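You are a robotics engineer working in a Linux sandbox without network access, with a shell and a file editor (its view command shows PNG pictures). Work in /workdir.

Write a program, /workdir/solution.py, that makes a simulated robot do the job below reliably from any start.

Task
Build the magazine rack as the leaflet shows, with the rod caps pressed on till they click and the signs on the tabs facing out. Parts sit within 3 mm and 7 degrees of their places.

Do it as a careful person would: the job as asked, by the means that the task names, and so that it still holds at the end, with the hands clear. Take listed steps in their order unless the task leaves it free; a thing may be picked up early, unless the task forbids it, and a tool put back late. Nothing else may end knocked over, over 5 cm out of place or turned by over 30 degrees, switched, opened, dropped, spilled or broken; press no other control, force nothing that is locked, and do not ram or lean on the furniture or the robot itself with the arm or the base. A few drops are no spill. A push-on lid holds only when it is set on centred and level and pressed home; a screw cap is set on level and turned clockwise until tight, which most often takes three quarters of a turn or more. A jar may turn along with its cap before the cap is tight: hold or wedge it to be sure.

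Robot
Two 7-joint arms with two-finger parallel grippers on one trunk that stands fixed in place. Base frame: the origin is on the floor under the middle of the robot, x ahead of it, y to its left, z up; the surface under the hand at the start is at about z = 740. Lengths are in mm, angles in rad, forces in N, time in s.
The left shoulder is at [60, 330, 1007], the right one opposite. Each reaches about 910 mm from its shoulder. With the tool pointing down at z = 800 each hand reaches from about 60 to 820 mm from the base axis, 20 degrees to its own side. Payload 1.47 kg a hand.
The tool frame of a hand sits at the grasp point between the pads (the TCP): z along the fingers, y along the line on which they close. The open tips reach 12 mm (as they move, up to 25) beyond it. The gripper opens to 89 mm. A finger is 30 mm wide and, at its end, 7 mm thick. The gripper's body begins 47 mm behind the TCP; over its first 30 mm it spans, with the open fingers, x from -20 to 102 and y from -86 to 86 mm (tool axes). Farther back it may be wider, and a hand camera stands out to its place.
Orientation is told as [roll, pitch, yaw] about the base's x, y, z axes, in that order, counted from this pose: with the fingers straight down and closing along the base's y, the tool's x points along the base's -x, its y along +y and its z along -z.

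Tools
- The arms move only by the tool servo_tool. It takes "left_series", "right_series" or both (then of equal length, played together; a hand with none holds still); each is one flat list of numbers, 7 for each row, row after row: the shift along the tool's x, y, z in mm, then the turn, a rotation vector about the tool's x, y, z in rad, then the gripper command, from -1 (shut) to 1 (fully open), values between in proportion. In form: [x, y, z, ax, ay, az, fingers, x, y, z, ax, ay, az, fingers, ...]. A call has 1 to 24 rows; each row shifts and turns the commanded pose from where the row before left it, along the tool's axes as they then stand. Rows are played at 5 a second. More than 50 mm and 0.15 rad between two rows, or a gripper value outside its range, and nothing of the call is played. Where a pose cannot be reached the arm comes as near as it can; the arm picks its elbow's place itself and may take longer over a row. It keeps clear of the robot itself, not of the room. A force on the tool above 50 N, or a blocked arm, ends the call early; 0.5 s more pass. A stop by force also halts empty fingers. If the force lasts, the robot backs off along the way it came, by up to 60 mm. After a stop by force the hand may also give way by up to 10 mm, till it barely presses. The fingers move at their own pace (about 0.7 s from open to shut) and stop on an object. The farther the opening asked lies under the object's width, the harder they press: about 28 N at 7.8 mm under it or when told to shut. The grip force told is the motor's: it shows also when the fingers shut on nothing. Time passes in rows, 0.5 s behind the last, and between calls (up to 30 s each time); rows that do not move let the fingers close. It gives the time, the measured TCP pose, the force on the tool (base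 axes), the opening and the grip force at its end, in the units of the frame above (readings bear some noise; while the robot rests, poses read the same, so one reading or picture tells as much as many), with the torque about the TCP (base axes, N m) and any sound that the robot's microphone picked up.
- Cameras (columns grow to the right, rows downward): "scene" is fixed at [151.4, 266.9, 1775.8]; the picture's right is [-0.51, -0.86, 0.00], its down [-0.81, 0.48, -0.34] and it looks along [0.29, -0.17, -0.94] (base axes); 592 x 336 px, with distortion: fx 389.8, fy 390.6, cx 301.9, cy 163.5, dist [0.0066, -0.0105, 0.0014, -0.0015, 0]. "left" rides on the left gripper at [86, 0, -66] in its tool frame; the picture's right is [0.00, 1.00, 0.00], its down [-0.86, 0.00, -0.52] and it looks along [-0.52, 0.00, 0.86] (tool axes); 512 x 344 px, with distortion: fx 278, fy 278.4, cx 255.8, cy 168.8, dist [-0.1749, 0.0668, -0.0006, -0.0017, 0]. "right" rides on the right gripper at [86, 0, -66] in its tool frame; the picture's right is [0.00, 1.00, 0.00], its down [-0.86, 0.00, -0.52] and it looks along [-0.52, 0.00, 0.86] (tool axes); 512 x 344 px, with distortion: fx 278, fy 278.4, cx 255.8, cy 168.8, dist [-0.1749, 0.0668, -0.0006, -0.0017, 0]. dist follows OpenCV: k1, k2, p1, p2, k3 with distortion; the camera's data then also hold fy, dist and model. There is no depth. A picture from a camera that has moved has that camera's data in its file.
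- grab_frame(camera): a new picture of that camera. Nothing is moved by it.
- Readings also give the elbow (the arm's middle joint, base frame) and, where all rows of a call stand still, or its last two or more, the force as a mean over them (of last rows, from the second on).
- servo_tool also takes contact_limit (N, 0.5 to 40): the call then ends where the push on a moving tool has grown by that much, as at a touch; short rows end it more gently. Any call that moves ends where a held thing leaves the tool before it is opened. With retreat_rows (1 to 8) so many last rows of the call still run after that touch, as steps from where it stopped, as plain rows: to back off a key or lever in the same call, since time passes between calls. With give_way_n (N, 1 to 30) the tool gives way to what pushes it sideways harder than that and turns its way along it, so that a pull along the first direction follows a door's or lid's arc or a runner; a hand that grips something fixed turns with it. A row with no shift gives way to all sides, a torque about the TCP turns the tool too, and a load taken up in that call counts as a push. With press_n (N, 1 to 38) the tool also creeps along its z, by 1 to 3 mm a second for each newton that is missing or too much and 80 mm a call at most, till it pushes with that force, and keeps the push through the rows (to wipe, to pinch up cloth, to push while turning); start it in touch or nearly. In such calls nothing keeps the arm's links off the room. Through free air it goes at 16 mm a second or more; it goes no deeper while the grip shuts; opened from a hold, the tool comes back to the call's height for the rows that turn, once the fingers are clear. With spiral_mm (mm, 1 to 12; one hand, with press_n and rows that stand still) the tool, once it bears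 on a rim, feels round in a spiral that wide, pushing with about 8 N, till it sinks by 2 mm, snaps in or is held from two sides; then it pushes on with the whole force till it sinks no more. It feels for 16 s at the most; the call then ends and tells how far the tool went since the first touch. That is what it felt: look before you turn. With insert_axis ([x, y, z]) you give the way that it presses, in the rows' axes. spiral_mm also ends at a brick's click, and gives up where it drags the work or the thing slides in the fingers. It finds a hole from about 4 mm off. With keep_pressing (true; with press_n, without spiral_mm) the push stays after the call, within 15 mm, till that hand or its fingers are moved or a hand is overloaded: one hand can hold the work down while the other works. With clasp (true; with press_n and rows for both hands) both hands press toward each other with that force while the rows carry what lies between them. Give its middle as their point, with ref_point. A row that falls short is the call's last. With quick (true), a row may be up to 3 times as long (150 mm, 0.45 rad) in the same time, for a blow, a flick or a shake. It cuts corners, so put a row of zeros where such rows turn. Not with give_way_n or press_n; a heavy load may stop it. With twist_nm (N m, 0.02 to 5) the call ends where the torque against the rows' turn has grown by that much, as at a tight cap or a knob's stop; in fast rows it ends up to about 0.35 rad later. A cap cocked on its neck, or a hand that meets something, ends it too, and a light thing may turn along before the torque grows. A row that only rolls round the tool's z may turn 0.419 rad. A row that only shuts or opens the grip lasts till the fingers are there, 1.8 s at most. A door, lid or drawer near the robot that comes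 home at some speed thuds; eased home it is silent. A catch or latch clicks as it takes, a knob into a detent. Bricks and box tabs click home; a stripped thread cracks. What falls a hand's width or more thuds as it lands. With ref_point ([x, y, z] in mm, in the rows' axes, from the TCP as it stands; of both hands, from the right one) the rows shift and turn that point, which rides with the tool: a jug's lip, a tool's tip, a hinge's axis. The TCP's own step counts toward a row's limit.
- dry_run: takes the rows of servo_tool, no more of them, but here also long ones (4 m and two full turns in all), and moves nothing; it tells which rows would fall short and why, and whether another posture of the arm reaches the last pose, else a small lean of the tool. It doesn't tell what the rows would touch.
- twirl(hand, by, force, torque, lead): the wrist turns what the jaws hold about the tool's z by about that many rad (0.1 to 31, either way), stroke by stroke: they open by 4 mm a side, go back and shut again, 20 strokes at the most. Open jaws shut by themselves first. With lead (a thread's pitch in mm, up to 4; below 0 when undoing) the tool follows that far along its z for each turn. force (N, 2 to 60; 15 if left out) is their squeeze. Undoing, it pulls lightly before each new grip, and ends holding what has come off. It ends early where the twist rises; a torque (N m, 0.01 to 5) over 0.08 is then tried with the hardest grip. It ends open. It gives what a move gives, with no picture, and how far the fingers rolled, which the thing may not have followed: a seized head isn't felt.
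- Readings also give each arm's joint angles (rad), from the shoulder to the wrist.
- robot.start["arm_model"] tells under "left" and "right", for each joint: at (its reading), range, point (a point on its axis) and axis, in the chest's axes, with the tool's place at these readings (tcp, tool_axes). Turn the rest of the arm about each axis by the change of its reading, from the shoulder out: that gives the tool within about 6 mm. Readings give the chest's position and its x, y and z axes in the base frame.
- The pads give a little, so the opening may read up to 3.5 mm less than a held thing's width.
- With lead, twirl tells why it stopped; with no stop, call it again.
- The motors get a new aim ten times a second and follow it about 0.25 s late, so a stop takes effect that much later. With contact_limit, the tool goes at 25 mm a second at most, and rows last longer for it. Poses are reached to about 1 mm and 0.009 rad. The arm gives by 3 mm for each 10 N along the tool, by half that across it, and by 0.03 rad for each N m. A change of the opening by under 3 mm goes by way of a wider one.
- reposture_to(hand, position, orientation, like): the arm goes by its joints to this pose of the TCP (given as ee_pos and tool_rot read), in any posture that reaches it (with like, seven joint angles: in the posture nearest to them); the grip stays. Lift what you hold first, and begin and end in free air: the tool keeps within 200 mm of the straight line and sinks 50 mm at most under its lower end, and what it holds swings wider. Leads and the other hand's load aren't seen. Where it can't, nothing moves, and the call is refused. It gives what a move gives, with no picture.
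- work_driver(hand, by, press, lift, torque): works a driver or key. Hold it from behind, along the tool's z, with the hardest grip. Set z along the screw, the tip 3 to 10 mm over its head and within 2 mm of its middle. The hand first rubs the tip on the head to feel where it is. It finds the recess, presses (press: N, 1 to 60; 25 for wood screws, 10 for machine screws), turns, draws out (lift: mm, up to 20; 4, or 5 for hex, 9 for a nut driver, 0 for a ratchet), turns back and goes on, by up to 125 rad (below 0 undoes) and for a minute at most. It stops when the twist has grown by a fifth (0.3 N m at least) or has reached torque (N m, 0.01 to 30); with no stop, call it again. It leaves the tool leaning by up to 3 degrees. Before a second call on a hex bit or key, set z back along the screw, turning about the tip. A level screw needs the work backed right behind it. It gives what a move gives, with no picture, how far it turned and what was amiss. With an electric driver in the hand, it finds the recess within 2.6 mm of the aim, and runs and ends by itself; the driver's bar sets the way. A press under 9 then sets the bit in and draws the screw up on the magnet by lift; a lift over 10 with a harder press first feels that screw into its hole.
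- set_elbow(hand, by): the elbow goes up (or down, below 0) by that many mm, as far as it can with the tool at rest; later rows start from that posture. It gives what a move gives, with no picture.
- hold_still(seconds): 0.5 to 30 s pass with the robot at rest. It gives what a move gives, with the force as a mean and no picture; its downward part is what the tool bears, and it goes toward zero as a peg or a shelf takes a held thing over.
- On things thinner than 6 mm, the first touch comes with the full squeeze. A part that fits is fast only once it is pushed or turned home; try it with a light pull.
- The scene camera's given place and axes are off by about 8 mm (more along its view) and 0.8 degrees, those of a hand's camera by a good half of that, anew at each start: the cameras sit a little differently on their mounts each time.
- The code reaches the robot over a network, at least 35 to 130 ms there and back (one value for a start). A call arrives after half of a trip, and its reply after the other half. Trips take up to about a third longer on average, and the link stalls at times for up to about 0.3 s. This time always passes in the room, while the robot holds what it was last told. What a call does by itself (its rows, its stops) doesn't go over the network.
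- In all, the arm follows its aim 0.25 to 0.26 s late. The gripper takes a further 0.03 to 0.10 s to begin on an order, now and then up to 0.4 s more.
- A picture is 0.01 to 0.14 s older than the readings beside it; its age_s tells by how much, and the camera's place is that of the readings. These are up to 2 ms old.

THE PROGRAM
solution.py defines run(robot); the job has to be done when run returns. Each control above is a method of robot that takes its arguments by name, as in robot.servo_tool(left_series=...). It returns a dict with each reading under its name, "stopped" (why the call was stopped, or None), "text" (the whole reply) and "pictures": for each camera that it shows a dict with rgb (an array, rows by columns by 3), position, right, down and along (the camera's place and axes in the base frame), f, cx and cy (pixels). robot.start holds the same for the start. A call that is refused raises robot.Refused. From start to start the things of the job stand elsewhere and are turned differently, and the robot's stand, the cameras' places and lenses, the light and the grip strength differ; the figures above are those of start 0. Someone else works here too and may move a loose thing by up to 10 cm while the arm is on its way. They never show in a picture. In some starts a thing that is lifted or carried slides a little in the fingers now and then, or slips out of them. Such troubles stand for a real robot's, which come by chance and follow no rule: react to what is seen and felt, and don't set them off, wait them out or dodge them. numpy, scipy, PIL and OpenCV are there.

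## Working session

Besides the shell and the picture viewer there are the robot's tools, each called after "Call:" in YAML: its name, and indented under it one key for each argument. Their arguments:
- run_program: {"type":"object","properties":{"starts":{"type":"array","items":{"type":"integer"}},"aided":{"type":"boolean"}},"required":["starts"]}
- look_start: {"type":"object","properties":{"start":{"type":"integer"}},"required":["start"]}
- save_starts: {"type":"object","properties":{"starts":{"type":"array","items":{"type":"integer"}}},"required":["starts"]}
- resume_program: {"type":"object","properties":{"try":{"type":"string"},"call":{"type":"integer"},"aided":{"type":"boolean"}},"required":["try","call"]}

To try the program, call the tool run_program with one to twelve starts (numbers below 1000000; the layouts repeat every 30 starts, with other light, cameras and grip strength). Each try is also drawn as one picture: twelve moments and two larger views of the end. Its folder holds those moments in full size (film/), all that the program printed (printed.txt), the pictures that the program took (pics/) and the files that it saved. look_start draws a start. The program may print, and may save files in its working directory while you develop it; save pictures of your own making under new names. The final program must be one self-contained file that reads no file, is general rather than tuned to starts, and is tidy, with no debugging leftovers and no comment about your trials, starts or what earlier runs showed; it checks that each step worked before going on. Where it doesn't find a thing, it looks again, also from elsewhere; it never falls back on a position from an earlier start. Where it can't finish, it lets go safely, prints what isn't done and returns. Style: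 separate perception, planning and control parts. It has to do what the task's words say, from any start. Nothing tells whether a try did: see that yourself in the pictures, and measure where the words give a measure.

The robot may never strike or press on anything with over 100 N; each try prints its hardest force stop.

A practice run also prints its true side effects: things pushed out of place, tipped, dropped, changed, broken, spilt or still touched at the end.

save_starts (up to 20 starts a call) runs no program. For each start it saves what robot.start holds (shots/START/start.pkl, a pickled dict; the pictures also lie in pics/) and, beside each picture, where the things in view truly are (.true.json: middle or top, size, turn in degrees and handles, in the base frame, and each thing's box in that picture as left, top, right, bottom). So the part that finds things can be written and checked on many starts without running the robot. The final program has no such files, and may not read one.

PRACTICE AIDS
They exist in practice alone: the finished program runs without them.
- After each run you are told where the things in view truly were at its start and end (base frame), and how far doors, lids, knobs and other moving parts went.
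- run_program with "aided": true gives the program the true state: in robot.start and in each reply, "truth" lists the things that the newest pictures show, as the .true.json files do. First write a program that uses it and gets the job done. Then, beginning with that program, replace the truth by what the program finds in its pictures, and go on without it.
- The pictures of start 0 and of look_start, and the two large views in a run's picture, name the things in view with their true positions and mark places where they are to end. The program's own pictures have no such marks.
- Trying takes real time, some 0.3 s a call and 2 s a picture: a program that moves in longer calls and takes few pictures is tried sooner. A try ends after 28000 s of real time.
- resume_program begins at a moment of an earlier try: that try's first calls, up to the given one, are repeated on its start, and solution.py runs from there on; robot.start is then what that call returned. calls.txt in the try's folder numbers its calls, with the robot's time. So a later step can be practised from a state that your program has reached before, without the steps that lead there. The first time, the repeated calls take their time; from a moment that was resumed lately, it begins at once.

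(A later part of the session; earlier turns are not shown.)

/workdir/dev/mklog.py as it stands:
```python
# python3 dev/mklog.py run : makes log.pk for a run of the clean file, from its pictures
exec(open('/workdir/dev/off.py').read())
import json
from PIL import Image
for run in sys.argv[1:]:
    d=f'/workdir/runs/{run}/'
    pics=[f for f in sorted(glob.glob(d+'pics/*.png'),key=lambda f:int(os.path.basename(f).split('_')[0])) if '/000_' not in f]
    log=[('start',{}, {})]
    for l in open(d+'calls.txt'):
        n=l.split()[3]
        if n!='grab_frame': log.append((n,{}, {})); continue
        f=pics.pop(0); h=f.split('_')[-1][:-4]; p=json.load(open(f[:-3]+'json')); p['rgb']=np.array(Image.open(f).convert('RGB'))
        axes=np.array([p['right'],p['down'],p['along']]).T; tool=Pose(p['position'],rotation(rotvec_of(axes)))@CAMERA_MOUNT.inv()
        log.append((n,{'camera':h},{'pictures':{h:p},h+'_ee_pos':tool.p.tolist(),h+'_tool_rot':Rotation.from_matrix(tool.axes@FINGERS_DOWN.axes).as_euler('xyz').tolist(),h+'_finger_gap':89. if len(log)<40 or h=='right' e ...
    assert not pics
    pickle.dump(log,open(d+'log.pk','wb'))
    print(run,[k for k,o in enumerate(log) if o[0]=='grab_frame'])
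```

View /tmp/a.png

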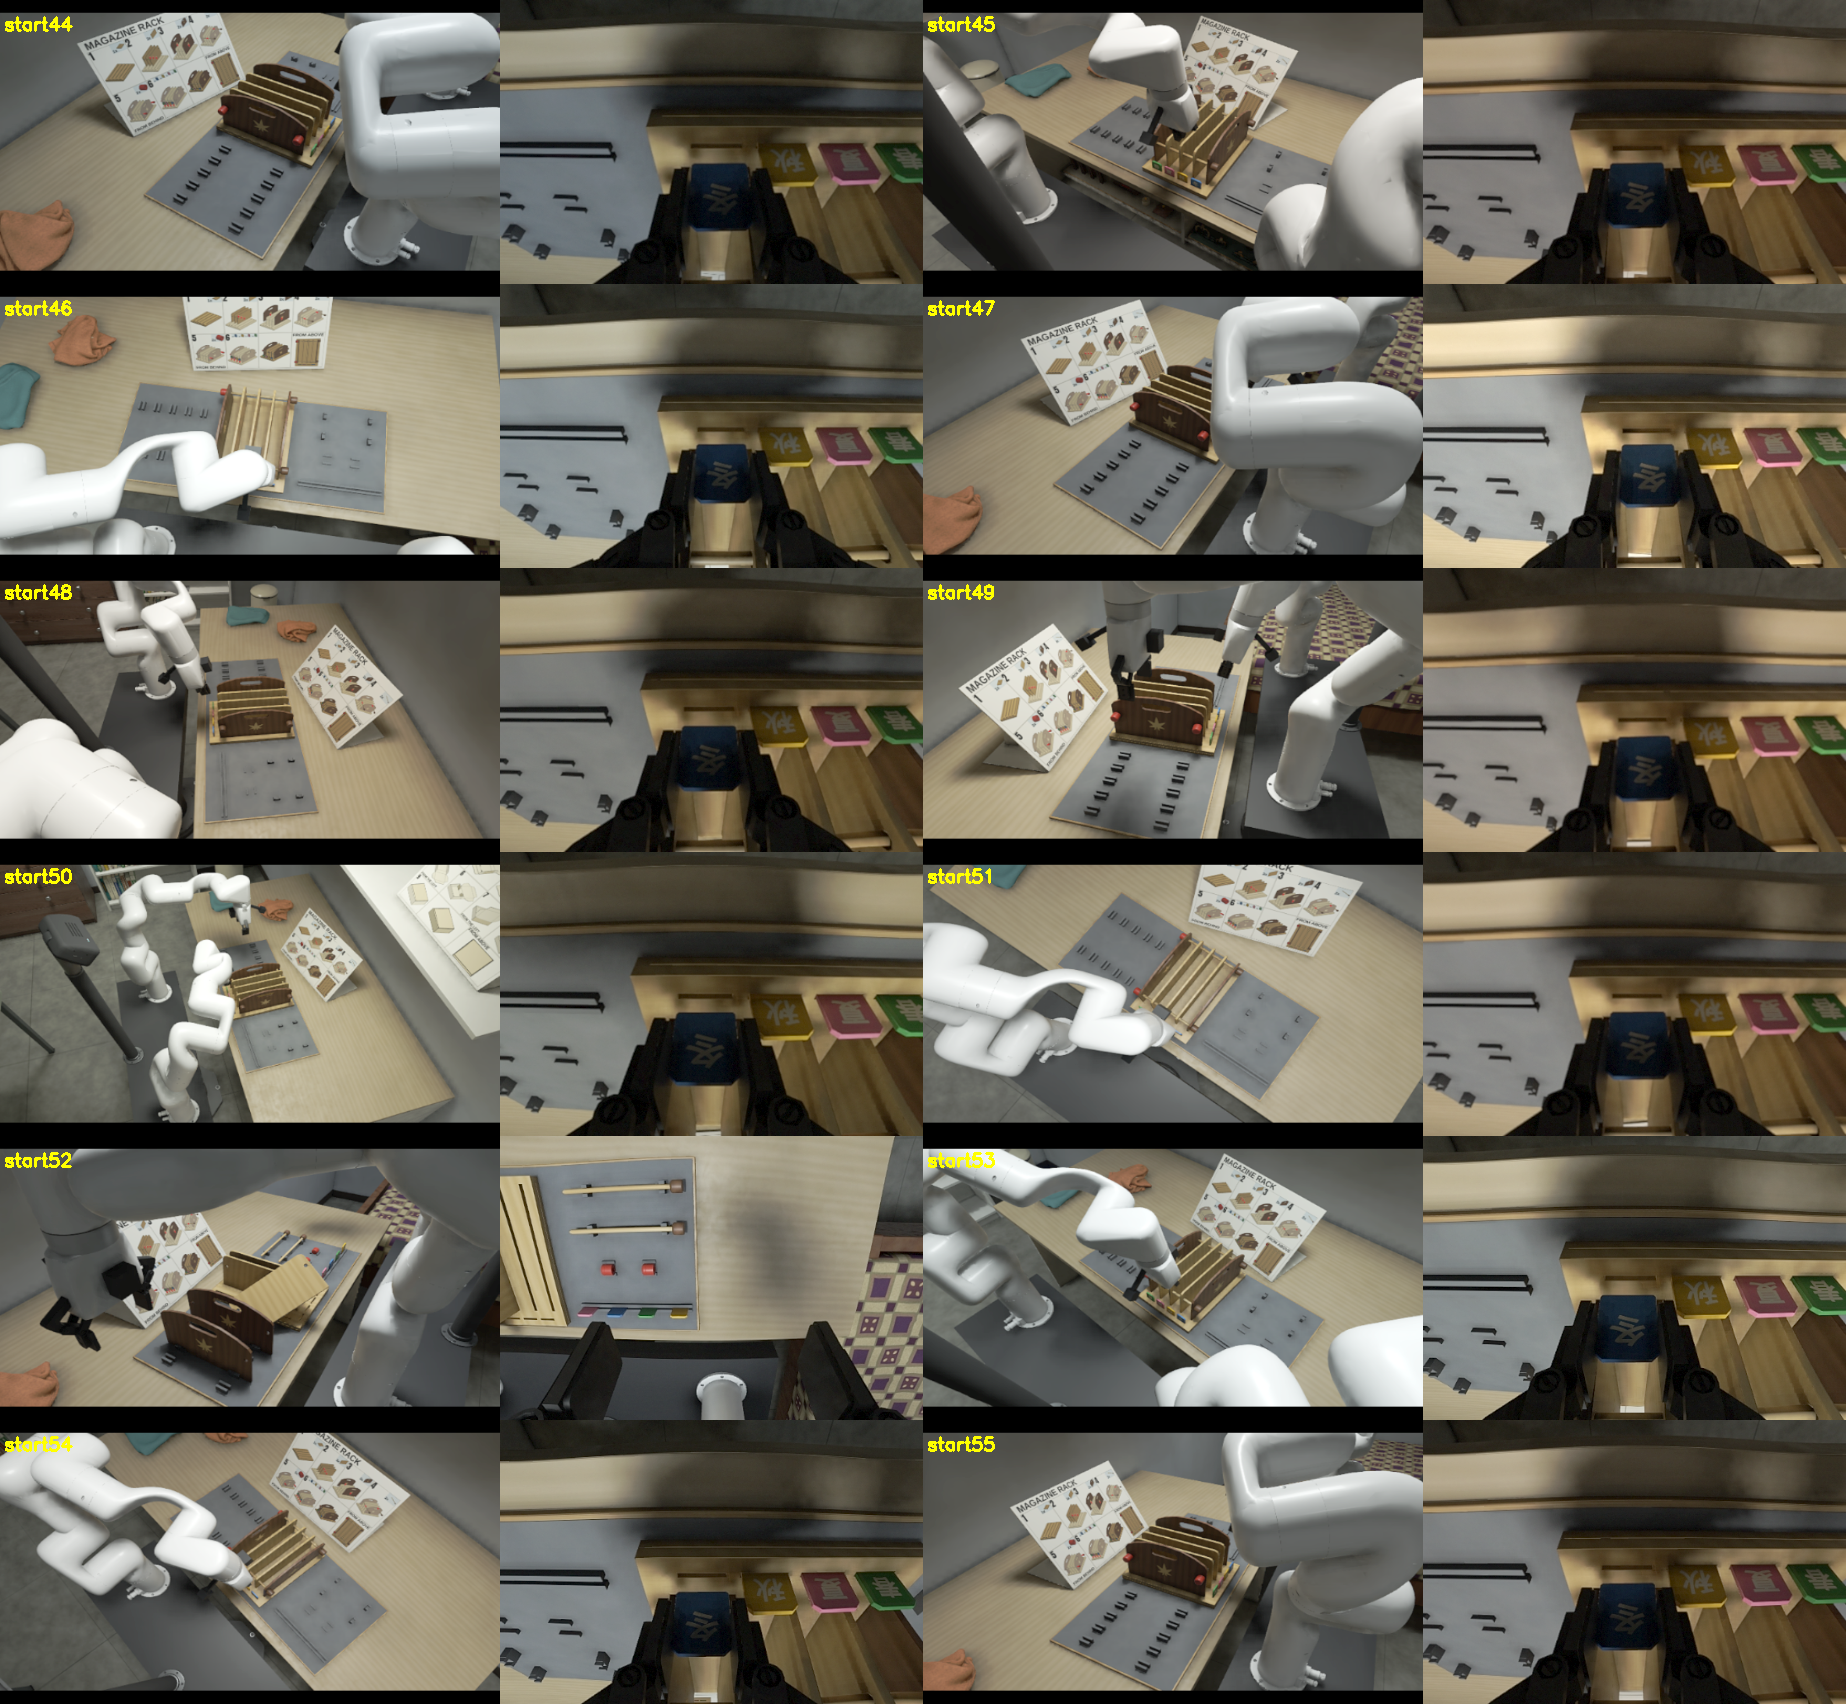

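Call:
run_program:
  starts: [56,57,58,59,60,61,62,63,64,65,66,67]
  aided: false

```text
start 56: the program ran to its end; ended at 680 s after 449 calls; force stops 0; side effects: none; picture: runs/066_start56/film.png
truly, at the start (base frame, mm): end board middle [415.0, 417.0, 829.0], turned -90.0 degrees; divider middle [415.0, 465.0, 811.0], turned -90.0 degrees; divider middle [415.0, 369.0, 811.0], turned -90.0 degrees; divider middle [415.0, 273.0, 811.0], turned -90.0 degrees; end board middle [415.0, 321.0, 829.0], turned -90.0 degrees; tie rod middle [465.0, -155.0, 767.0], turned 0.0 degrees; tie rod middle [535.0, -155.0, 767.0], turned 0.0 degrees; season tab middle [305.0, -181.0, 769.0], turned -90.0 degrees; season tab middle [305.0, -55.0, 769.0], turned -90.0 degrees; season tab middle [305.0, -244.0, 769.0], turned -90.0 degrees; season tab middle [305.0, -118.0, 769.0], turned -90.0 degrees; rod cap middle [390.0, -109.0, 760.0], turned -90.0 degrees; rod cap middle [390.0, -189.0, 760.0], turned -90.0 degrees; rack base middle [415.0, 110.0, 759.0], turned -90.0 degrees; rack project board middle [415.0, 110.0, 754.0], turned -90.0 degrees; rack leaflet middle [756.0, 140.0, 873.0], turned -95.0 degrees
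truly, at the end (base frame, mm): end board middle [427.0, 194.0, 839.0], turned -90.0 degrees; divider middle [427.0, 68.0, 821.0], turned -90.0 degrees; divider middle [427.0, 152.0, 821.0], turned -90.0 degrees; divider middle [427.0, 110.0, 821.0], turned -90.0 degrees; end board middle [427.0, 26.0, 839.0], turned -90.0 degrees; tie rod middle [539.0, 107.0, 843.0], turned 0.0 degrees; tie rod middle [315.0, 108.0, 843.0], turned 0.0 degrees; season tab middle [281.0, 173.0, 779.0], turned -90.0 degrees; season tab middle [281.0, 131.0, 779.0], turned -90.0 degrees; season tab middle [281.0, 89.0, 779.0], turned -90.0 degrees; season tab middle [281.0, 47.0, 779.0], turned -90.0 degrees; rod cap middle [539.0, 210.0, 843.0], turned 1.0 degrees; rod cap middle [315.0, 211.0, 843.0], turned 179.0 degrees; rack base middle [415.0, 110.0, 759.0], turned -90.0 degrees; rack project board middle [415.0, 110.0, 754.0], turned -90.0 degrees
The rack is built.

start 57: the program ran to its end; ended at 744 s after 484 calls; force stops 0; side effects: none; picture: runs/066_start57/film.png
truly, at the start (base frame, mm): end board middle [515.0, 467.0, 829.0], turned -90.0 degrees; divider middle [515.0, 515.0, 811.0], turned -90.0 degrees; divider middle [515.0, 419.0, 811.0], turned -90.0 degrees; divider middle [515.0, 323.0, 811.0], turned -90.0 degrees; end board middle [515.0, 371.0, 829.0], turned -90.0 degrees; tie rod middle [566.0, -105.0, 767.0], turned 0.0 degrees; tie rod middle [636.0, -105.0, 767.0], turned 0.0 degrees; season tab middle [405.0, -131.0, 769.0], turned -90.0 degrees; season tab middle [405.0, -5.0, 769.0], turned -90.0 degrees; season tab middle [405.0, -194.0, 769.0], turned -90.0 degrees; season tab middle [405.0, -68.0, 769.0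], turned -90.0 degrees; rod cap middle [490.0, -59.0, 760.0], turned -90.0 degrees; rod cap middle [490.0, -139.0, 760.0], turned -90.0 degrees; rack base middle [515.0, 160.0, 759.0], turned -90.0 degrees; rack project board middle [515.0, 160.0, 754.0], turned -90.0 degrees
truly, at the end (base frame, mm): end board middle [527.0, 244.0, 839.0], turned -90.0 degrees; divider middle [527.0, 118.0, 821.0], turned -90.0 degrees; divider middle [527.0, 202.0, 821.0], turned -90.0 degrees; divider middle [527.0, 160.0, 821.0], turned -90.0 degrees; end board middle [527.0, 76.0, 839.0], turned -90.0 degrees; tie rod middle [638.0, 158.0, 843.0], turned 0.0 degrees; tie rod middle [415.0, 158.0, 843.0], turned 0.0 degrees; season tab middle [381.0, 223.0, 779.0], turned -90.0 degrees; season tab middle [381.0, 181.0, 779.0], turned -90.0 degrees; season tab middle [381.0, 139.0, 779.0], turned -90.0 degrees; season tab middle [381.0, 97.0, 779.0], turned -90.0 degrees; rod cap middle [639.0, 261.0, 843.0], turned 179.0 degrees; rod cap middle [414.0, 261.0, 843.0], turned 180.0 degrees; rack base middle [515.0, 160.0, 759.0], turned -90.0 degrees; rack project board middle [515.0, 160.0, 754.0], turned -90.0 degrees
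The rack is built.

start 58: the program ran to its end; ended at 789 s after 543 calls; force stops 0; side effects: none; picture: runs/066_start58/film.png
truly, at the start (base frame, mm): end board middle [465.0, 367.0, 829.0], turned -90.0 degrees; divider middle [465.0, 415.0, 811.0], turned -90.0 degrees; divider middle [465.0, 319.0, 811.0], turned -90.0 degrees; divider middle [465.0, 223.0, 811.0], turned -90.0 degrees; end board middle [465.0, 271.0, 829.0], turned -90.0 degrees; tie rod middle [516.0, -205.0, 767.0], turned 0.0 degrees; tie rod middle [586.0, -205.0, 767.0], turned 0.0 degrees; season tab middle [355.0, -231.0, 769.0], turned -90.0 degrees; season tab middle [355.0, -105.0, 769.0], turned -90.0 degrees; season tab middle [355.0, -294.0, 769.0], turned -90.0 degrees; season tab middle [355.0, -168.0, 769.0], turned -90.0 degrees; rod cap middle [440.0, -159.0, 760.0], turned -90.0 degrees; rod cap middle [440.0, -239.0, 760.0], turned -90.0 degrees; rack base middle [465.0, 60.0, 759.0], turned -90.0 degrees; rack project board middle [465.0, 60.0, 754.0], turned -90.0 degrees
truly, at the end (base frame, mm): end board middle [476.0, 144.0, 839.0], turned -90.0 degrees; divider middle [477.0, 18.0, 821.0], turned -90.0 degrees; divider middle [476.0, 60.0, 821.0], turned -90.0 degrees; divider middle [476.0, 102.0, 821.0], turned -90.0 degrees; end board middle [477.0, -24.0, 839.0], turned -90.0 degrees; tie rod middle [588.0, 57.0, 843.0], turned 0.0 degrees; tie rod middle [364.0, 57.0, 843.0], turned 0.0 degrees; season tab middle [330.0, 123.0, 779.0], turned -90.0 degrees; season tab middle [330.0, 81.0, 779.0], turned -90.0 degrees; season tab middle [331.0, 39.0, 779.0], turned -90.0 degrees; season tab middle [331.0, -4.0, 779.0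], turned -91.0 degrees; rack base middle [465.0, 60.0, 759.0], turned -90.0 degrees; rack project board middle [465.0, 60.0, 754.0], turned -90.0 degrees
Looking again, since the end board has left the fingers.
The rack is built.

start 59: the program ran to its end; ended at 1168 s after 753 calls; force stops 0; side effects: none; picture: runs/066_start59/film.png
truly, at the start (base frame, mm): end board middle [465.0, 517.0, 829.0], turned -90.0 degrees; divider middle [465.0, 565.0, 811.0], turned -90.0 degrees; divider middle [465.0, 469.0, 811.0], turned -90.0 degrees; divider middle [465.0, 373.0, 811.0], turned -90.0 degrees; end board middle [465.0, 421.0, 829.0], turned -90.0 degrees; tie rod middle [515.0, -55.0, 767.0], turned 0.0 degrees; tie rod middle [585.0, -55.0, 767.0], turned 0.0 degrees; season tab middle [355.0, -81.0, 769.0], turned -90.0 degrees; season tab middle [355.0, 45.0, 769.0], turned -90.0 degrees; season tab middle [355.0, -144.0, 769.0], turned -90.0 degrees; season tab middle [355.0, -18.0, 769.0], turned -90.0 degrees; rod cap middle [440.0, -9.0, 760.0], turned -90.0 degrees; rod cap middle [440.0, -89.0, 760.0], turned -90.0 degrees; rack base middle [465.0, 210.0, 759.0], turned -90.0 degrees; rack project board middle [465.0, 210.0, 754.0], turned -90.0 degrees
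truly, at the end (base frame, mm): end board middle [476.0, 294.0, 839.0], turned -90.0 degrees; divider middle [477.0, 168.0, 821.0], turned -90.0 degrees; divider middle [477.0, 210.0, 821.0], turned -90.0 degrees; divider middle [476.0, 252.0, 821.0], turned -90.0 degrees; end board middle [477.0, 126.0, 839.0], turned -90.0 degrees; tie rod middle [588.0, 209.0, 843.0], turned -180.0 degrees; tie rod middle [365.0, 208.0, 843.0], turned 0.0 degrees; season tab middle [331.0, 274.0, 779.0], turned -90.0 degrees; season tab middle [331.0, 232.0, 779.0], turned -89.0 degrees; season tab middle [331.0, 190.0, 779.0], turned -90.0 degrees; season tab middle [331.0, 148.0, 779.0], turned -90.0 degrees; rod cap middle [364.0, 311.0, 843.0], turned 179.0 degrees; rod cap middle [588.0, 312.0, 843.0], turned -180.0 degrees; rack base middle [465.0, 211.0, 759.0], turned -90.0 degrees; rack project board middle [465.0, 211.0, 754.0], turned -90.0 degrees
Looking again, since the pink tab has left the fingers.
Looking again, since the yellow tab has left the fingers.
The rack is built.

start 60: the program ran to its end; ended at 789 s after 522 calls; force stops 0; side effects: none; picture: runs/066_start60/film.png
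truly, at the start (base frame, mm): end board middle [465.0, 467.0, 829.0], turned -90.0 degrees; divider middle [465.0, 515.0, 811.0], turned -90.0 degrees; divider middle [465.0, 419.0, 811.0], turned -90.0 degrees; divider middle [465.0, 323.0, 811.0], turned -90.0 degrees; end board middle [465.0, 371.0, 829.0], turned -90.0 degrees; tie rod middle [515.0, -105.0, 767.0], turned 0.0 degrees; tie rod middle [585.0, -105.0, 767.0], turned 0.0 degrees; season tab middle [355.0, -131.0, 769.0], turned -90.0 degrees; season tab middle [355.0, -5.0, 769.0], turned -90.0 degrees; season tab middle [355.0, -194.0, 769.0], turned -90.0 degrees; season tab middle [355.0, -68.0, 769.0], turned -90.0 degrees; rod cap middle [440.0, -59.0, 760.0], turned -90.0 degrees; rod cap middle [440.0, -139.0, 760.0], turned -90.0 degrees; rack base middle [465.0, 160.0, 759.0], turned -90.0 degrees; rack project board middle [465.0, 160.0, 754.0], turned -90.0 degrees
truly, at the end (base frame, mm): end board middle [477.0, 244.0, 839.0], turned -90.0 degrees; divider middle [477.0, 118.0, 821.0], turned -90.0 degrees; divider middle [477.0, 202.0, 821.0], turned -90.0 degrees; divider middle [476.0, 160.0, 821.0], turned -90.0 degrees; end board middle [476.0, 76.0, 839.0], turned -90.0 degrees; tie rod middle [365.0, 157.0, 843.0], turned 0.0 degrees; tie rod middle [589.0, 158.0, 843.0], turned 0.0 degrees; season tab middle [331.0, 223.0, 779.0], turned -90.0 degrees; season tab middle [331.0, 181.0, 779.0], turned -91.0 degrees; season tab middle [331.0, 138.0, 779.0], turned -90.0 degrees; season tab middle [330.0, 96.0, 779.0], turned -90.0 degrees; rod cap middle [365.0, 260.0, 843.0], turned 0.0 degrees; rod cap middle [589.0, 261.0, 843.0], turned 180.0 degrees; rack base middle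 [465.0, 160.0, 759.0], turned -90.0 degrees; rack project board middle [465.0, 160.0, 754.0], turned -90.0 degrees; rack leaflet middle [815.0, 245.0, 873.0], turned -100.0 degrees
Looking again, since the divider has left the fingers.
The rack is built.

start 61: the program ran to its end; ended at 648 s after 438 calls; force stops 0; side effects: none; picture: runs/066_start61/film.png
truly, at the start (base frame, mm): end board middle [415.0, 517.0, 829.0], turned -90.0 degrees; divider middle [415.0, 565.0, 811.0], turned -90.0 degrees; divider middle [415.0, 469.0, 811.0], turned -90.0 degrees; divider middle [415.0, 373.0, 811.0], turned -90.0 degrees; end board middle [415.0, 421.0, 829.0], turned -90.0 degrees; tie rod middle [465.0, -55.0, 767.0], turned 0.0 degrees; tie rod middle [535.0, -55.0, 767.0], turned 0.0 degrees; season tab middle [305.0, -81.0, 769.0], turned -90.0 degrees; season tab middle [305.0, 45.0, 769.0], turned -90.0 degrees; season tab middle [305.0, -18.0, 769.0], turned -90.0 degrees; rod cap middle [390.0, -9.0, 760.0], turned -90.0 degrees; rod cap middle [390.0, -89.0, 760.0], turned -90.0 degrees; rack base middle [415.0, 210.0, 759.0], turned -90.0 degrees; rack project board middle [415.0, 210.0, 754.0], turned -90.0 degrees
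truly, at the end (base frame, mm): end board middle [426.0, 294.0, 839.0], turned -90.0 degrees; divider middle [427.0, 168.0, 821.0], turned -90.0 degrees; divider middle [427.0, 252.0, 821.0], turned -90.0 degrees; divider middle [427.0, 210.0, 821.0], turned -90.0 degrees; end board middle [426.0, 126.0, 839.0], turned -90.0 degrees; tie rod middle [539.0, 208.0, 843.0], turned 0.0 degrees; tie rod middle [314.0, 208.0, 843.0], turned 0.0 degrees; season tab middle [281.0, 273.0, 779.0], turned -91.0 degrees; season tab middle [281.0, 231.0, 779.0], turned -90.0 degrees; season tab middle [281.0, 189.0, 779.0], turned -90.0 degrees; season tab middle [281.0, 146.0, 779.0], turned -91.0 degrees; rod cap middle [315.0, 311.0, 843.0], turned 179.0 degrees; rod cap middle [538.0, 311.0, 843.0], turned 179.0 degrees; rack base middle [415.0, 210.0, 759.0], turned -90.0 degrees; rack project board middle [415.0, 210.0, 754.0], turned -90.0 degrees; rack leaflet middle [762.0, 327.0, 873.0], turned -101.0 degrees
The rack is built.

start 62: the program ran to its end; ended at 627 s after 429 calls; force stops 0; side effects: none; picture: runs/066_start62/film.png
truly, at the start (base frame, mm): end board middle [465.0, 417.0, 829.0], turned -90.0 degrees; divider middle [465.0, 465.0, 811.0], turned -90.0 degrees; divider middle [465.0, 369.0, 811.0], turned -90.0 degrees; divider middle [465.0, 273.0, 811.0], turned -90.0 degrees; end board middle [465.0, 321.0, 829.0], turned -90.0 degrees; tie rod middle [516.0, -155.0, 767.0], turned 0.0 degrees; tie rod middle [586.0, -155.0, 767.0], turned 0.0 degrees; season tab middle [355.0, -181.0, 769.0], turned -90.0 degrees; season tab middle [355.0, -55.0, 769.0], turned -90.0 degrees; season tab middle [355.0, -244.0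, 769.0], turned -90.0 degrees; season tab middle [355.0, -118.0, 769.0], turned -90.0 degrees; rod cap middle [440.0, -109.0, 760.0], turned -90.0 degrees; rod cap middle [440.0, -189.0, 760.0], turned -90.0 degrees; rack base middle [465.0, 110.0, 759.0], turned -90.0 degrees; rack project board middle [465.0, 110.0, 754.0], turned -90.0 degrees; rack leaflet middle [792.0, 68.0, 873.0], turned -87.0 degrees
truly, at the end (base frame, mm): end board middle [477.0, 26.0, 839.0], turned -90.0 degrees; divider middle [477.0, 68.0, 821.0], turned -90.0 degrees; divider middle [476.0, 152.0, 821.0], turned -90.0 degrees; divider middle [476.0, 110.0, 821.0], turned -90.0 degrees; end board middle [476.0, 194.0, 839.0], turned -90.0 degrees; tie rod middle [589.0, 107.0, 843.0], turned 0.0 degrees; tie rod middle [365.0, 108.0, 843.0], turned 0.0 degrees; season tab middle [331.0, 173.0, 779.0], turned -90.0 degrees; season tab middle [331.0, 131.0, 779.0], turned -90.0 degrees; season tab middle [331.0, 89.0, 779.0], turned -91.0 degrees; season tab middle [331.0, 47.0, 779.0], turned -90.0 degrees; rod cap middle [588.0, 210.0, 843.0], turned 179.0 degrees; rod cap middle [364.0, 211.0, 843.0], turned 179.0 degrees; rack base middle [465.0, 110.0, 759.0], turned -90.0 degrees; rack project board middle [465.0, 110.0, 754.0], turned -90.0 degrees
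The rack is built.

start 63: the program ran to its end; ended at 668 s after 432 calls; force stops 0; side effects: none; picture: runs/066_start63/film.png
truly, at the start (base frame, mm): end board middle [465.0, 367.0, 829.0], turned -90.0 degrees; divider middle [465.0, 415.0, 811.0], turned -90.0 degrees; divider middle [465.0, 319.0, 811.0], turned -90.0 degrees; divider middle [465.0, 223.0, 811.0], turned -90.0 degrees; end board middle [465.0, 271.0, 829.0], turned -90.0 degrees; tie rod middle [515.0, -205.0, 767.0], turned 0.0 degrees; tie rod middle [585.0, -205.0, 767.0], turned 0.0 degrees; season tab middle [355.0, -231.0, 769.0], turned -90.0 degrees; season tab middle [355.0, -105.0, 769.0], turned -90.0 degrees; season tab middle [355.0, -294.0, 769.0], turned -90.0 degrees; season tab middle [355.0, -168.0, 769.0], turned -90.0 degrees; rod cap middle [440.0, -159.0, 760.0], turned -90.0 degrees; rod cap middle [440.0, -239.0, 760.0], turned -90.0 degrees; rack base middle [465.0, 60.0, 759.0], turned -90.0 degrees; rack project board middle [465.0, 60.0, 754.0], turned -90.0 degrees; rack leaflet middle [784.0, 186.0, 873.0], turned -93.0 degrees
truly, at the end (base frame, mm): end board middle [476.0, 144.0, 839.0], turned -90.0 degrees; divider middle [476.0, 18.0, 821.0], turned -90.0 degrees; divider middle [476.0, 102.0, 821.0], turned -90.0 degrees; divider middle [476.0, 60.0, 821.0], turned -90.0 degrees; end board middle [476.0, -24.0, 839.0], turned -90.0 degrees; tie rod middle [588.0, 57.0, 843.0], turned 0.0 degrees; tie rod middle [364.0, 57.0, 843.0], turned 0.0 degrees; season tab middle [331.0, 122.0, 779.0], turned -90.0 degrees; season tab middle [330.0, 81.0, 779.0], turned -90.0 degrees; season tab middle [331.0, 39.0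, 779.0], turned -90.0 degrees; season tab middle [331.0, -3.0, 779.0], turned -90.0 degrees; rack base middle [465.0, 60.0, 759.0], turned -90.0 degrees; rack project board middle [465.0, 60.0, 754.0], turned -90.0 degrees
The rack is built.

start 64: the program ran to its end; ended at 993 s after 625 calls; force stops 0; side effects: none; picture: runs/066_start64/film.png
truly, at the start (base frame, mm): end board middle [465.0, 317.0, 829.0], turned -90.0 degrees; divider middle [465.0, 365.0, 811.0], turned -90.0 degrees; divider middle [465.0, 269.0, 811.0], turned -90.0 degrees; divider middle [465.0, 173.0, 811.0], turned -90.0 degrees; end board middle [465.0, 221.0, 829.0], turned -90.0 degrees; tie rod middle [516.0, -255.0, 767.0], turned 0.0 degrees; tie rod middle [586.0, -255.0, 767.0], turned 0.0 degrees; season tab middle [355.0, -281.0, 769.0], turned -90.0 degrees; season tab middle [355.0, -155.0, 769.0], turned -90.0 degrees; season tab middle [355.0, -344.0, 769.0], turned -90.0 degrees; season tab middle [355.0, -218.0, 769.0], turned -90.0 degrees; rod cap middle [440.0, -209.0, 760.0], turned -90.0 degrees; rod cap middle [440.0, -289.0, 760.0], turned -90.0 degrees; rack base middle [465.0, 10.0, 759.0], turned -90.0 degrees; rack project board middle [465.0, 10.0, 754.0], turned -90.0 degrees
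truly, at the end (base frame, mm): end board middle [476.0, 96.0, 839.0], turned -89.0 degrees; divider middle [479.0, -30.0, 821.0], turned -89.0 degrees; divider middle [478.0, 12.0, 821.0], turned -89.0 degrees; divider middle [477.0, 54.0, 821.0], turned -89.0 degrees; end board middle [479.0, -72.0, 839.0], turned -89.0 degrees; tie rod middle [590.0, 11.0, 843.0], turned 1.0 degrees; tie rod middle [366.0, 8.0, 843.0], turned 1.0 degrees; season tab middle [331.0, 73.0, 779.0], turned -89.0 degrees; season tab middle [356.0, -158.0, 769.0], turned -90.0 degrees; season tab middle [356.0, -344.0, 769.0], turned -90.0 degrees; season tab middle [355.0, -218.0, 769.0], turned -90.0 degrees; rod cap middle [364.0, 111.0, 843.0], turned 2.0 degrees; rod cap middle [588.0, 114.0, 843.0], turned 2.0 degrees; rack base middle [466.0, 12.0, 759.0], turned -89.0 degrees; rack project board middle [465.0, 10.0, 754.0], turned -90.0 degrees
Looking again, since the end board has left the fingers.
Looking again, since the end board has left the fingers.
Stopped at: pink tab, since the pink tab does not go into its slot.
Not done: pink tab, yellow tab, blue tab, the last check

start 65: the program ran to its end; ended at 757 s after 514 calls; force stops 0; side effects: none; picture: runs/066_start65/film.png
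truly, at the start (base frame, mm): end board middle [465.0, 367.0, 829.0], turned -90.0 degrees; divider middle [465.0, 415.0, 811.0], turned -90.0 degrees; divider middle [465.0, 319.0, 811.0], turned -90.0 degrees; divider middle [465.0, 223.0, 811.0], turned -90.0 degrees; end board middle [465.0, 271.0, 829.0], turned -90.0 degrees; tie rod middle [516.0, -205.0, 767.0], turned 0.0 degrees; tie rod middle [586.0, -205.0, 767.0], turned 0.0 degrees; season tab middle [355.0, -231.0, 769.0], turned -90.0 degrees; season tab middle [355.0, -105.0, 769.0], turned -90.0 degrees; season tab middle [355.0, -294.0, 769.0], turned -90.0 degrees; season tab middle [355.0, -168.0, 769.0], turned -90.0 degrees; rod cap middle [440.0, -159.0, 760.0], turned -90.0 degrees; rod cap middle [440.0, -239.0, 760.0], turned -90.0 degrees; rack base middle [465.0, 60.0, 759.0], turned -90.0 degrees; rack project board middle [465.0, 60.0, 754.0], turned -90.0 degrees; rack leaflet middle [823.0, 139.0, 873.0], turned -79.0 degrees
truly, at the end (base frame, mm): end board middle [477.0, 144.0, 839.0], turned -90.0 degrees; divider middle [476.0, 60.0, 821.0], turned -90.0 degrees; divider middle [476.0, 102.0, 821.0], turned -90.0 degrees; divider middle [476.0, 18.0, 821.0], turned -90.0 degrees; end board middle [476.0, -24.0, 839.0], turned -90.0 degrees; tie rod middle [588.0, 58.0, 843.0], turned 0.0 degrees; tie rod middle [364.0, 58.0, 843.0], turned 0.0 degrees; season tab middle [330.0, 123.0, 779.0], turned -90.0 degrees; season tab middle [331.0, 81.0, 779.0], turned -90.0 degrees; season tab middle [331.0, 39.0, 779.0], turned -90.0 degrees; season tab middle [331.0, -3.0, 779.0], turned -90.0 degrees; rod cap middle [588.0, 161.0, 843.0], turned 180.0 degrees; rack base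 middle [465.0, 60.0, 759.0], turned -90.0 degrees; rack project board middle [465.0, 60.0, 754.0], turned -90.0 degrees
The rack is built.

start 66: the program ran to its end; ended at 714 s after 464 calls; force stops 0; side effects: none; picture: runs/066_start66/film.png
truly, at the start (base frame, mm): end board middle [415.0, 467.0, 829.0], turned -90.0 degrees; divider middle [415.0, 515.0, 811.0], turned -90.0 degrees; divider middle [415.0, 419.0, 811.0], turned -90.0 degrees; divider middle [415.0, 323.0, 811.0], turned -90.0 degrees; end board middle [415.0, 371.0, 829.0], turned -90.0 degrees; tie rod middle [466.0, -105.0, 767.0], turned 0.0 degrees; tie rod middle [536.0, -105.0, 767.0], turned 0.0 degrees; season tab middle [305.0, -131.0, 769.0], turned -90.0 degrees; season tab middle [305.0, -5.0, 769.0], turned -90.0 degrees; season tab middle [305.0, -194.0, 769.0], turned -90.0 degrees; season tab middle [305.0, -68.0, 769.0], turned -90.0 degrees; rod cap middle [390.0, -59.0, 760.0], turned -90.0 degrees; rod cap middle [390.0, -139.0, 760.0], turned -90.0 degrees; rack base middle [415.0, 160.0, 759.0], turned -90.0 degrees; rack project board middle [415.0, 160.0, 754.0], turned -90.0 degrees; rack leaflet middle [757.0, 113.0, 873.0], turned -101.0 degrees
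truly, at the end (base frame, mm): end board middle [427.0, 244.0, 839.0], turned -90.0 degrees; divider middle [427.0, 118.0, 821.0], turned -90.0 degrees; divider middle [427.0, 160.0, 821.0], turned -90.0 degrees; divider middle [427.0, 202.0, 821.0], turned -90.0 degrees; end board middle [427.0, 76.0, 839.0], turned -90.0 degrees; tie rod middle [539.0, 158.0, 843.0], turned 0.0 degrees; tie rod middle [315.0, 157.0, 843.0], turned 0.0 degrees; season tab middle [281.0, 223.0, 779.0], turned -90.0 degrees; season tab middle [281.0, 181.0, 779.0], turned -91.0 degrees; season tab middle [281.0, 139.0, 779.0], turned -90.0 degrees; season tab middle [281.0, 97.0, 779.0], turned -90.0 degrees; rod cap middle [539.0, 261.0, 843.0], turned 1.0 degrees; rod cap middle [315.0, 260.0, 843.0], turned 179.0 degrees; rack base middle [415.0, 160.0, 759.0], turned -90.0 degrees; rack project board middle [415.0, 160.0, 754.0], turned -90.0 degrees
The rack is built.

start 67: the program ran to its end; ended at 661 s after 452 calls; force stops 0; side effects: none; picture: runs/066_start67/film.png
truly, at the start (base frame, mm): end board middle [415.0, 367.0, 829.0], turned -90.0 degrees; divider middle [415.0, 415.0, 811.0], turned -90.0 degrees; divider middle [415.0, 319.0, 811.0], turned -90.0 degrees; divider middle [415.0, 223.0, 811.0], turned -90.0 degrees; end board middle [415.0, 271.0, 829.0], turned -90.0 degrees; tie rod middle [466.0, -205.0, 767.0], turned 0.0 degrees; tie rod middle [536.0, -205.0, 767.0], turned 0.0 degrees; season tab middle [305.0, -231.0, 769.0], turned -90.0 degrees; season tab middle [305.0, -105.0, 769.0], turned -90.0 degrees; season tab middle [305.0, -294.0, 769.0], turned -90.0 degrees; season tab middle [305.0, -168.0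, 769.0], turned -90.0 degrees; rod cap middle [390.0, -159.0, 760.0], turned -90.0 degrees; rod cap middle [390.0, -239.0, 760.0], turned -90.0 degrees; rack leaflet middle [744.0, 147.0, 873.0], turned -90.0 degrees; rack base middle [415.0, 60.0, 759.0], turned -90.0 degrees; rack project board middle [415.0, 60.0, 754.0], turned -90.0 degrees
truly, at the end (base frame, mm): end board middle [426.0, 144.0, 839.0], turned -90.0 degrees; divider middle [427.0, 18.0, 821.0], turned -90.0 degrees; divider middle [426.0, 60.0, 821.0], turned -90.0 degrees; divider middle [426.0, 102.0, 821.0], turned -90.0 degrees; end board middle [427.0, -24.0, 839.0], turned -90.0 degrees; tie rod middle [538.0, 58.0, 843.0], turned 0.0 degrees; tie rod middle [314.0, 58.0, 843.0], turned 0.0 degrees; season tab middle [281.0, 123.0, 779.0], turned -90.0 degrees; season tab middle [281.0, 81.0, 779.0], turned -90.0 degrees; season tab middle [281.0, 39.0, 779.0], turned -90.0 degrees; season tab middle [281.0, -3.0, 779.0], turned -90.0 degrees; rack base middle [415.0, 60.0, 759.0], turned -90.0 degrees; rack project board middle [415.0, 60.0, 754.0], turned -90.0 degrees
The rack is built.
```

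```bash
cd /workdir; cp solution.py dev/solution_066.py; python3 -W ignore dev/mklog.py 066_start64 | tail -c 200; sed -n '520,625p' runs/066_start64/calls.txt | awk '{printf "%s:%s:%s ", $1,$2,substr($4,1,4)}'; python3 - <<'E'
import cv2,glob,numpy as np,os
fs=sorted(glob.glob('/workdir/runs/066_start64/pics/*.png'),key=lambda f:int(os.path.basename(f).split('_')[0]))[-12:]
ims=[]
for f in fs:
    im=cv2.imread(f); im=(255*(im/255)**.65).astype(np.uint8); cv2.putText(im,f.split('/')[-1],(4,14),0,.5,(0,255,255)); ims.append(im)
cv2.imwrite('/tmp/a.png',np.vstack([np.hstack(ims[k:k+4]) for k in range(0,12,4)]))
E
```

```text
288, 305, 307, 309, 316, 323, 332, 339, 341, 348, 354, 361, 370, 379, 388, 394, 396, 404, 411, 422, 428, 436, 443, 455, 464, 470, 473, 475, 482, 484, 489, 492, 507, 509, 514, 517, 537, 557, 577, 597]
520:832.6:serv 521:835.0:serv 522:835.9:serv 523:838.1:serv 524:839.0:serv 525:841.4:serv 526:842.3:serv 527:844.4:serv 528:845.2:serv 529:847.7:serv 530:848.5:serv 531:850.6:serv 532:851.5:serv 533:853.7:serv 534:854.7:serv 535:856.9:serv 536:859.1:serv 537:859.3:grab 538:861.0:serv 539:861.9:serv 540:862.7:serv 541:865.0:serv 542:865.9:serv 543:867.8:serv 544:868.6:serv 545:870.9:serv 546:871.8:serv 547:874.1:serv 548:875.0:serv 549:877.1:serv 550:878.0:serv 551:880.2:serv 552:881.3:serv 553:883.8:serv 554:884.6:serv 555:886.9:serv 556:889.2:serv 557:889.3:grab 558:891.0:serv 559:891.9:serv 560:892.7:serv 561:895.0:serv 562:895.8:serv 563:898.2:serv 564:899.1:serv 565:901.4:serv 566:902.2:serv 567:904.5:serv 568:905.3:serv 569:907.2:serv 570:908.0:serv 571:910.3:serv 572:911.2:serv 573:913.1:serv 574:914.0:serv 575:916.2:serv 576:918.5:serv 577:918.6:grab 578:920.3:serv 579:921.2:serv 580:922.0:serv 581:924.0:serv 582:924.8:serv 583:926.9:serv 584:927.7:serv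 585:929.7:serv 586:930.5:serv 587:932.6:serv 588:933.5:serv 589:935.9:serv 590:936.8:serv 591:939.0:serv 592:939.9:serv 593:942.0:serv 594:942.9:serv 595:945.0:serv 596:947.2:serv 597:947.4:grab 598:948.9:serv 599:949.7:serv 600:950.6:serv 601:953.0:serv 602:953.8:serv 603:956.1:serv 604:956.9:serv 605:959.0:serv 606:959.8:serv 607:961.7:serv 608:962.6:serv 609:964.6:serv 610:965.4:serv 611:967.6:serv 612:968.5:serv 613:970.7:serv 614:971.6:serv 615:974.0:serv 616:975.7:serv 617:976.5:serv 618:979.9:serv 619:980.8:serv 620:985.3:serv 621:986.9:serv 622:988.1:serv 623:989.5:serv 624:991.0:serv 625:992.6:serv 
```

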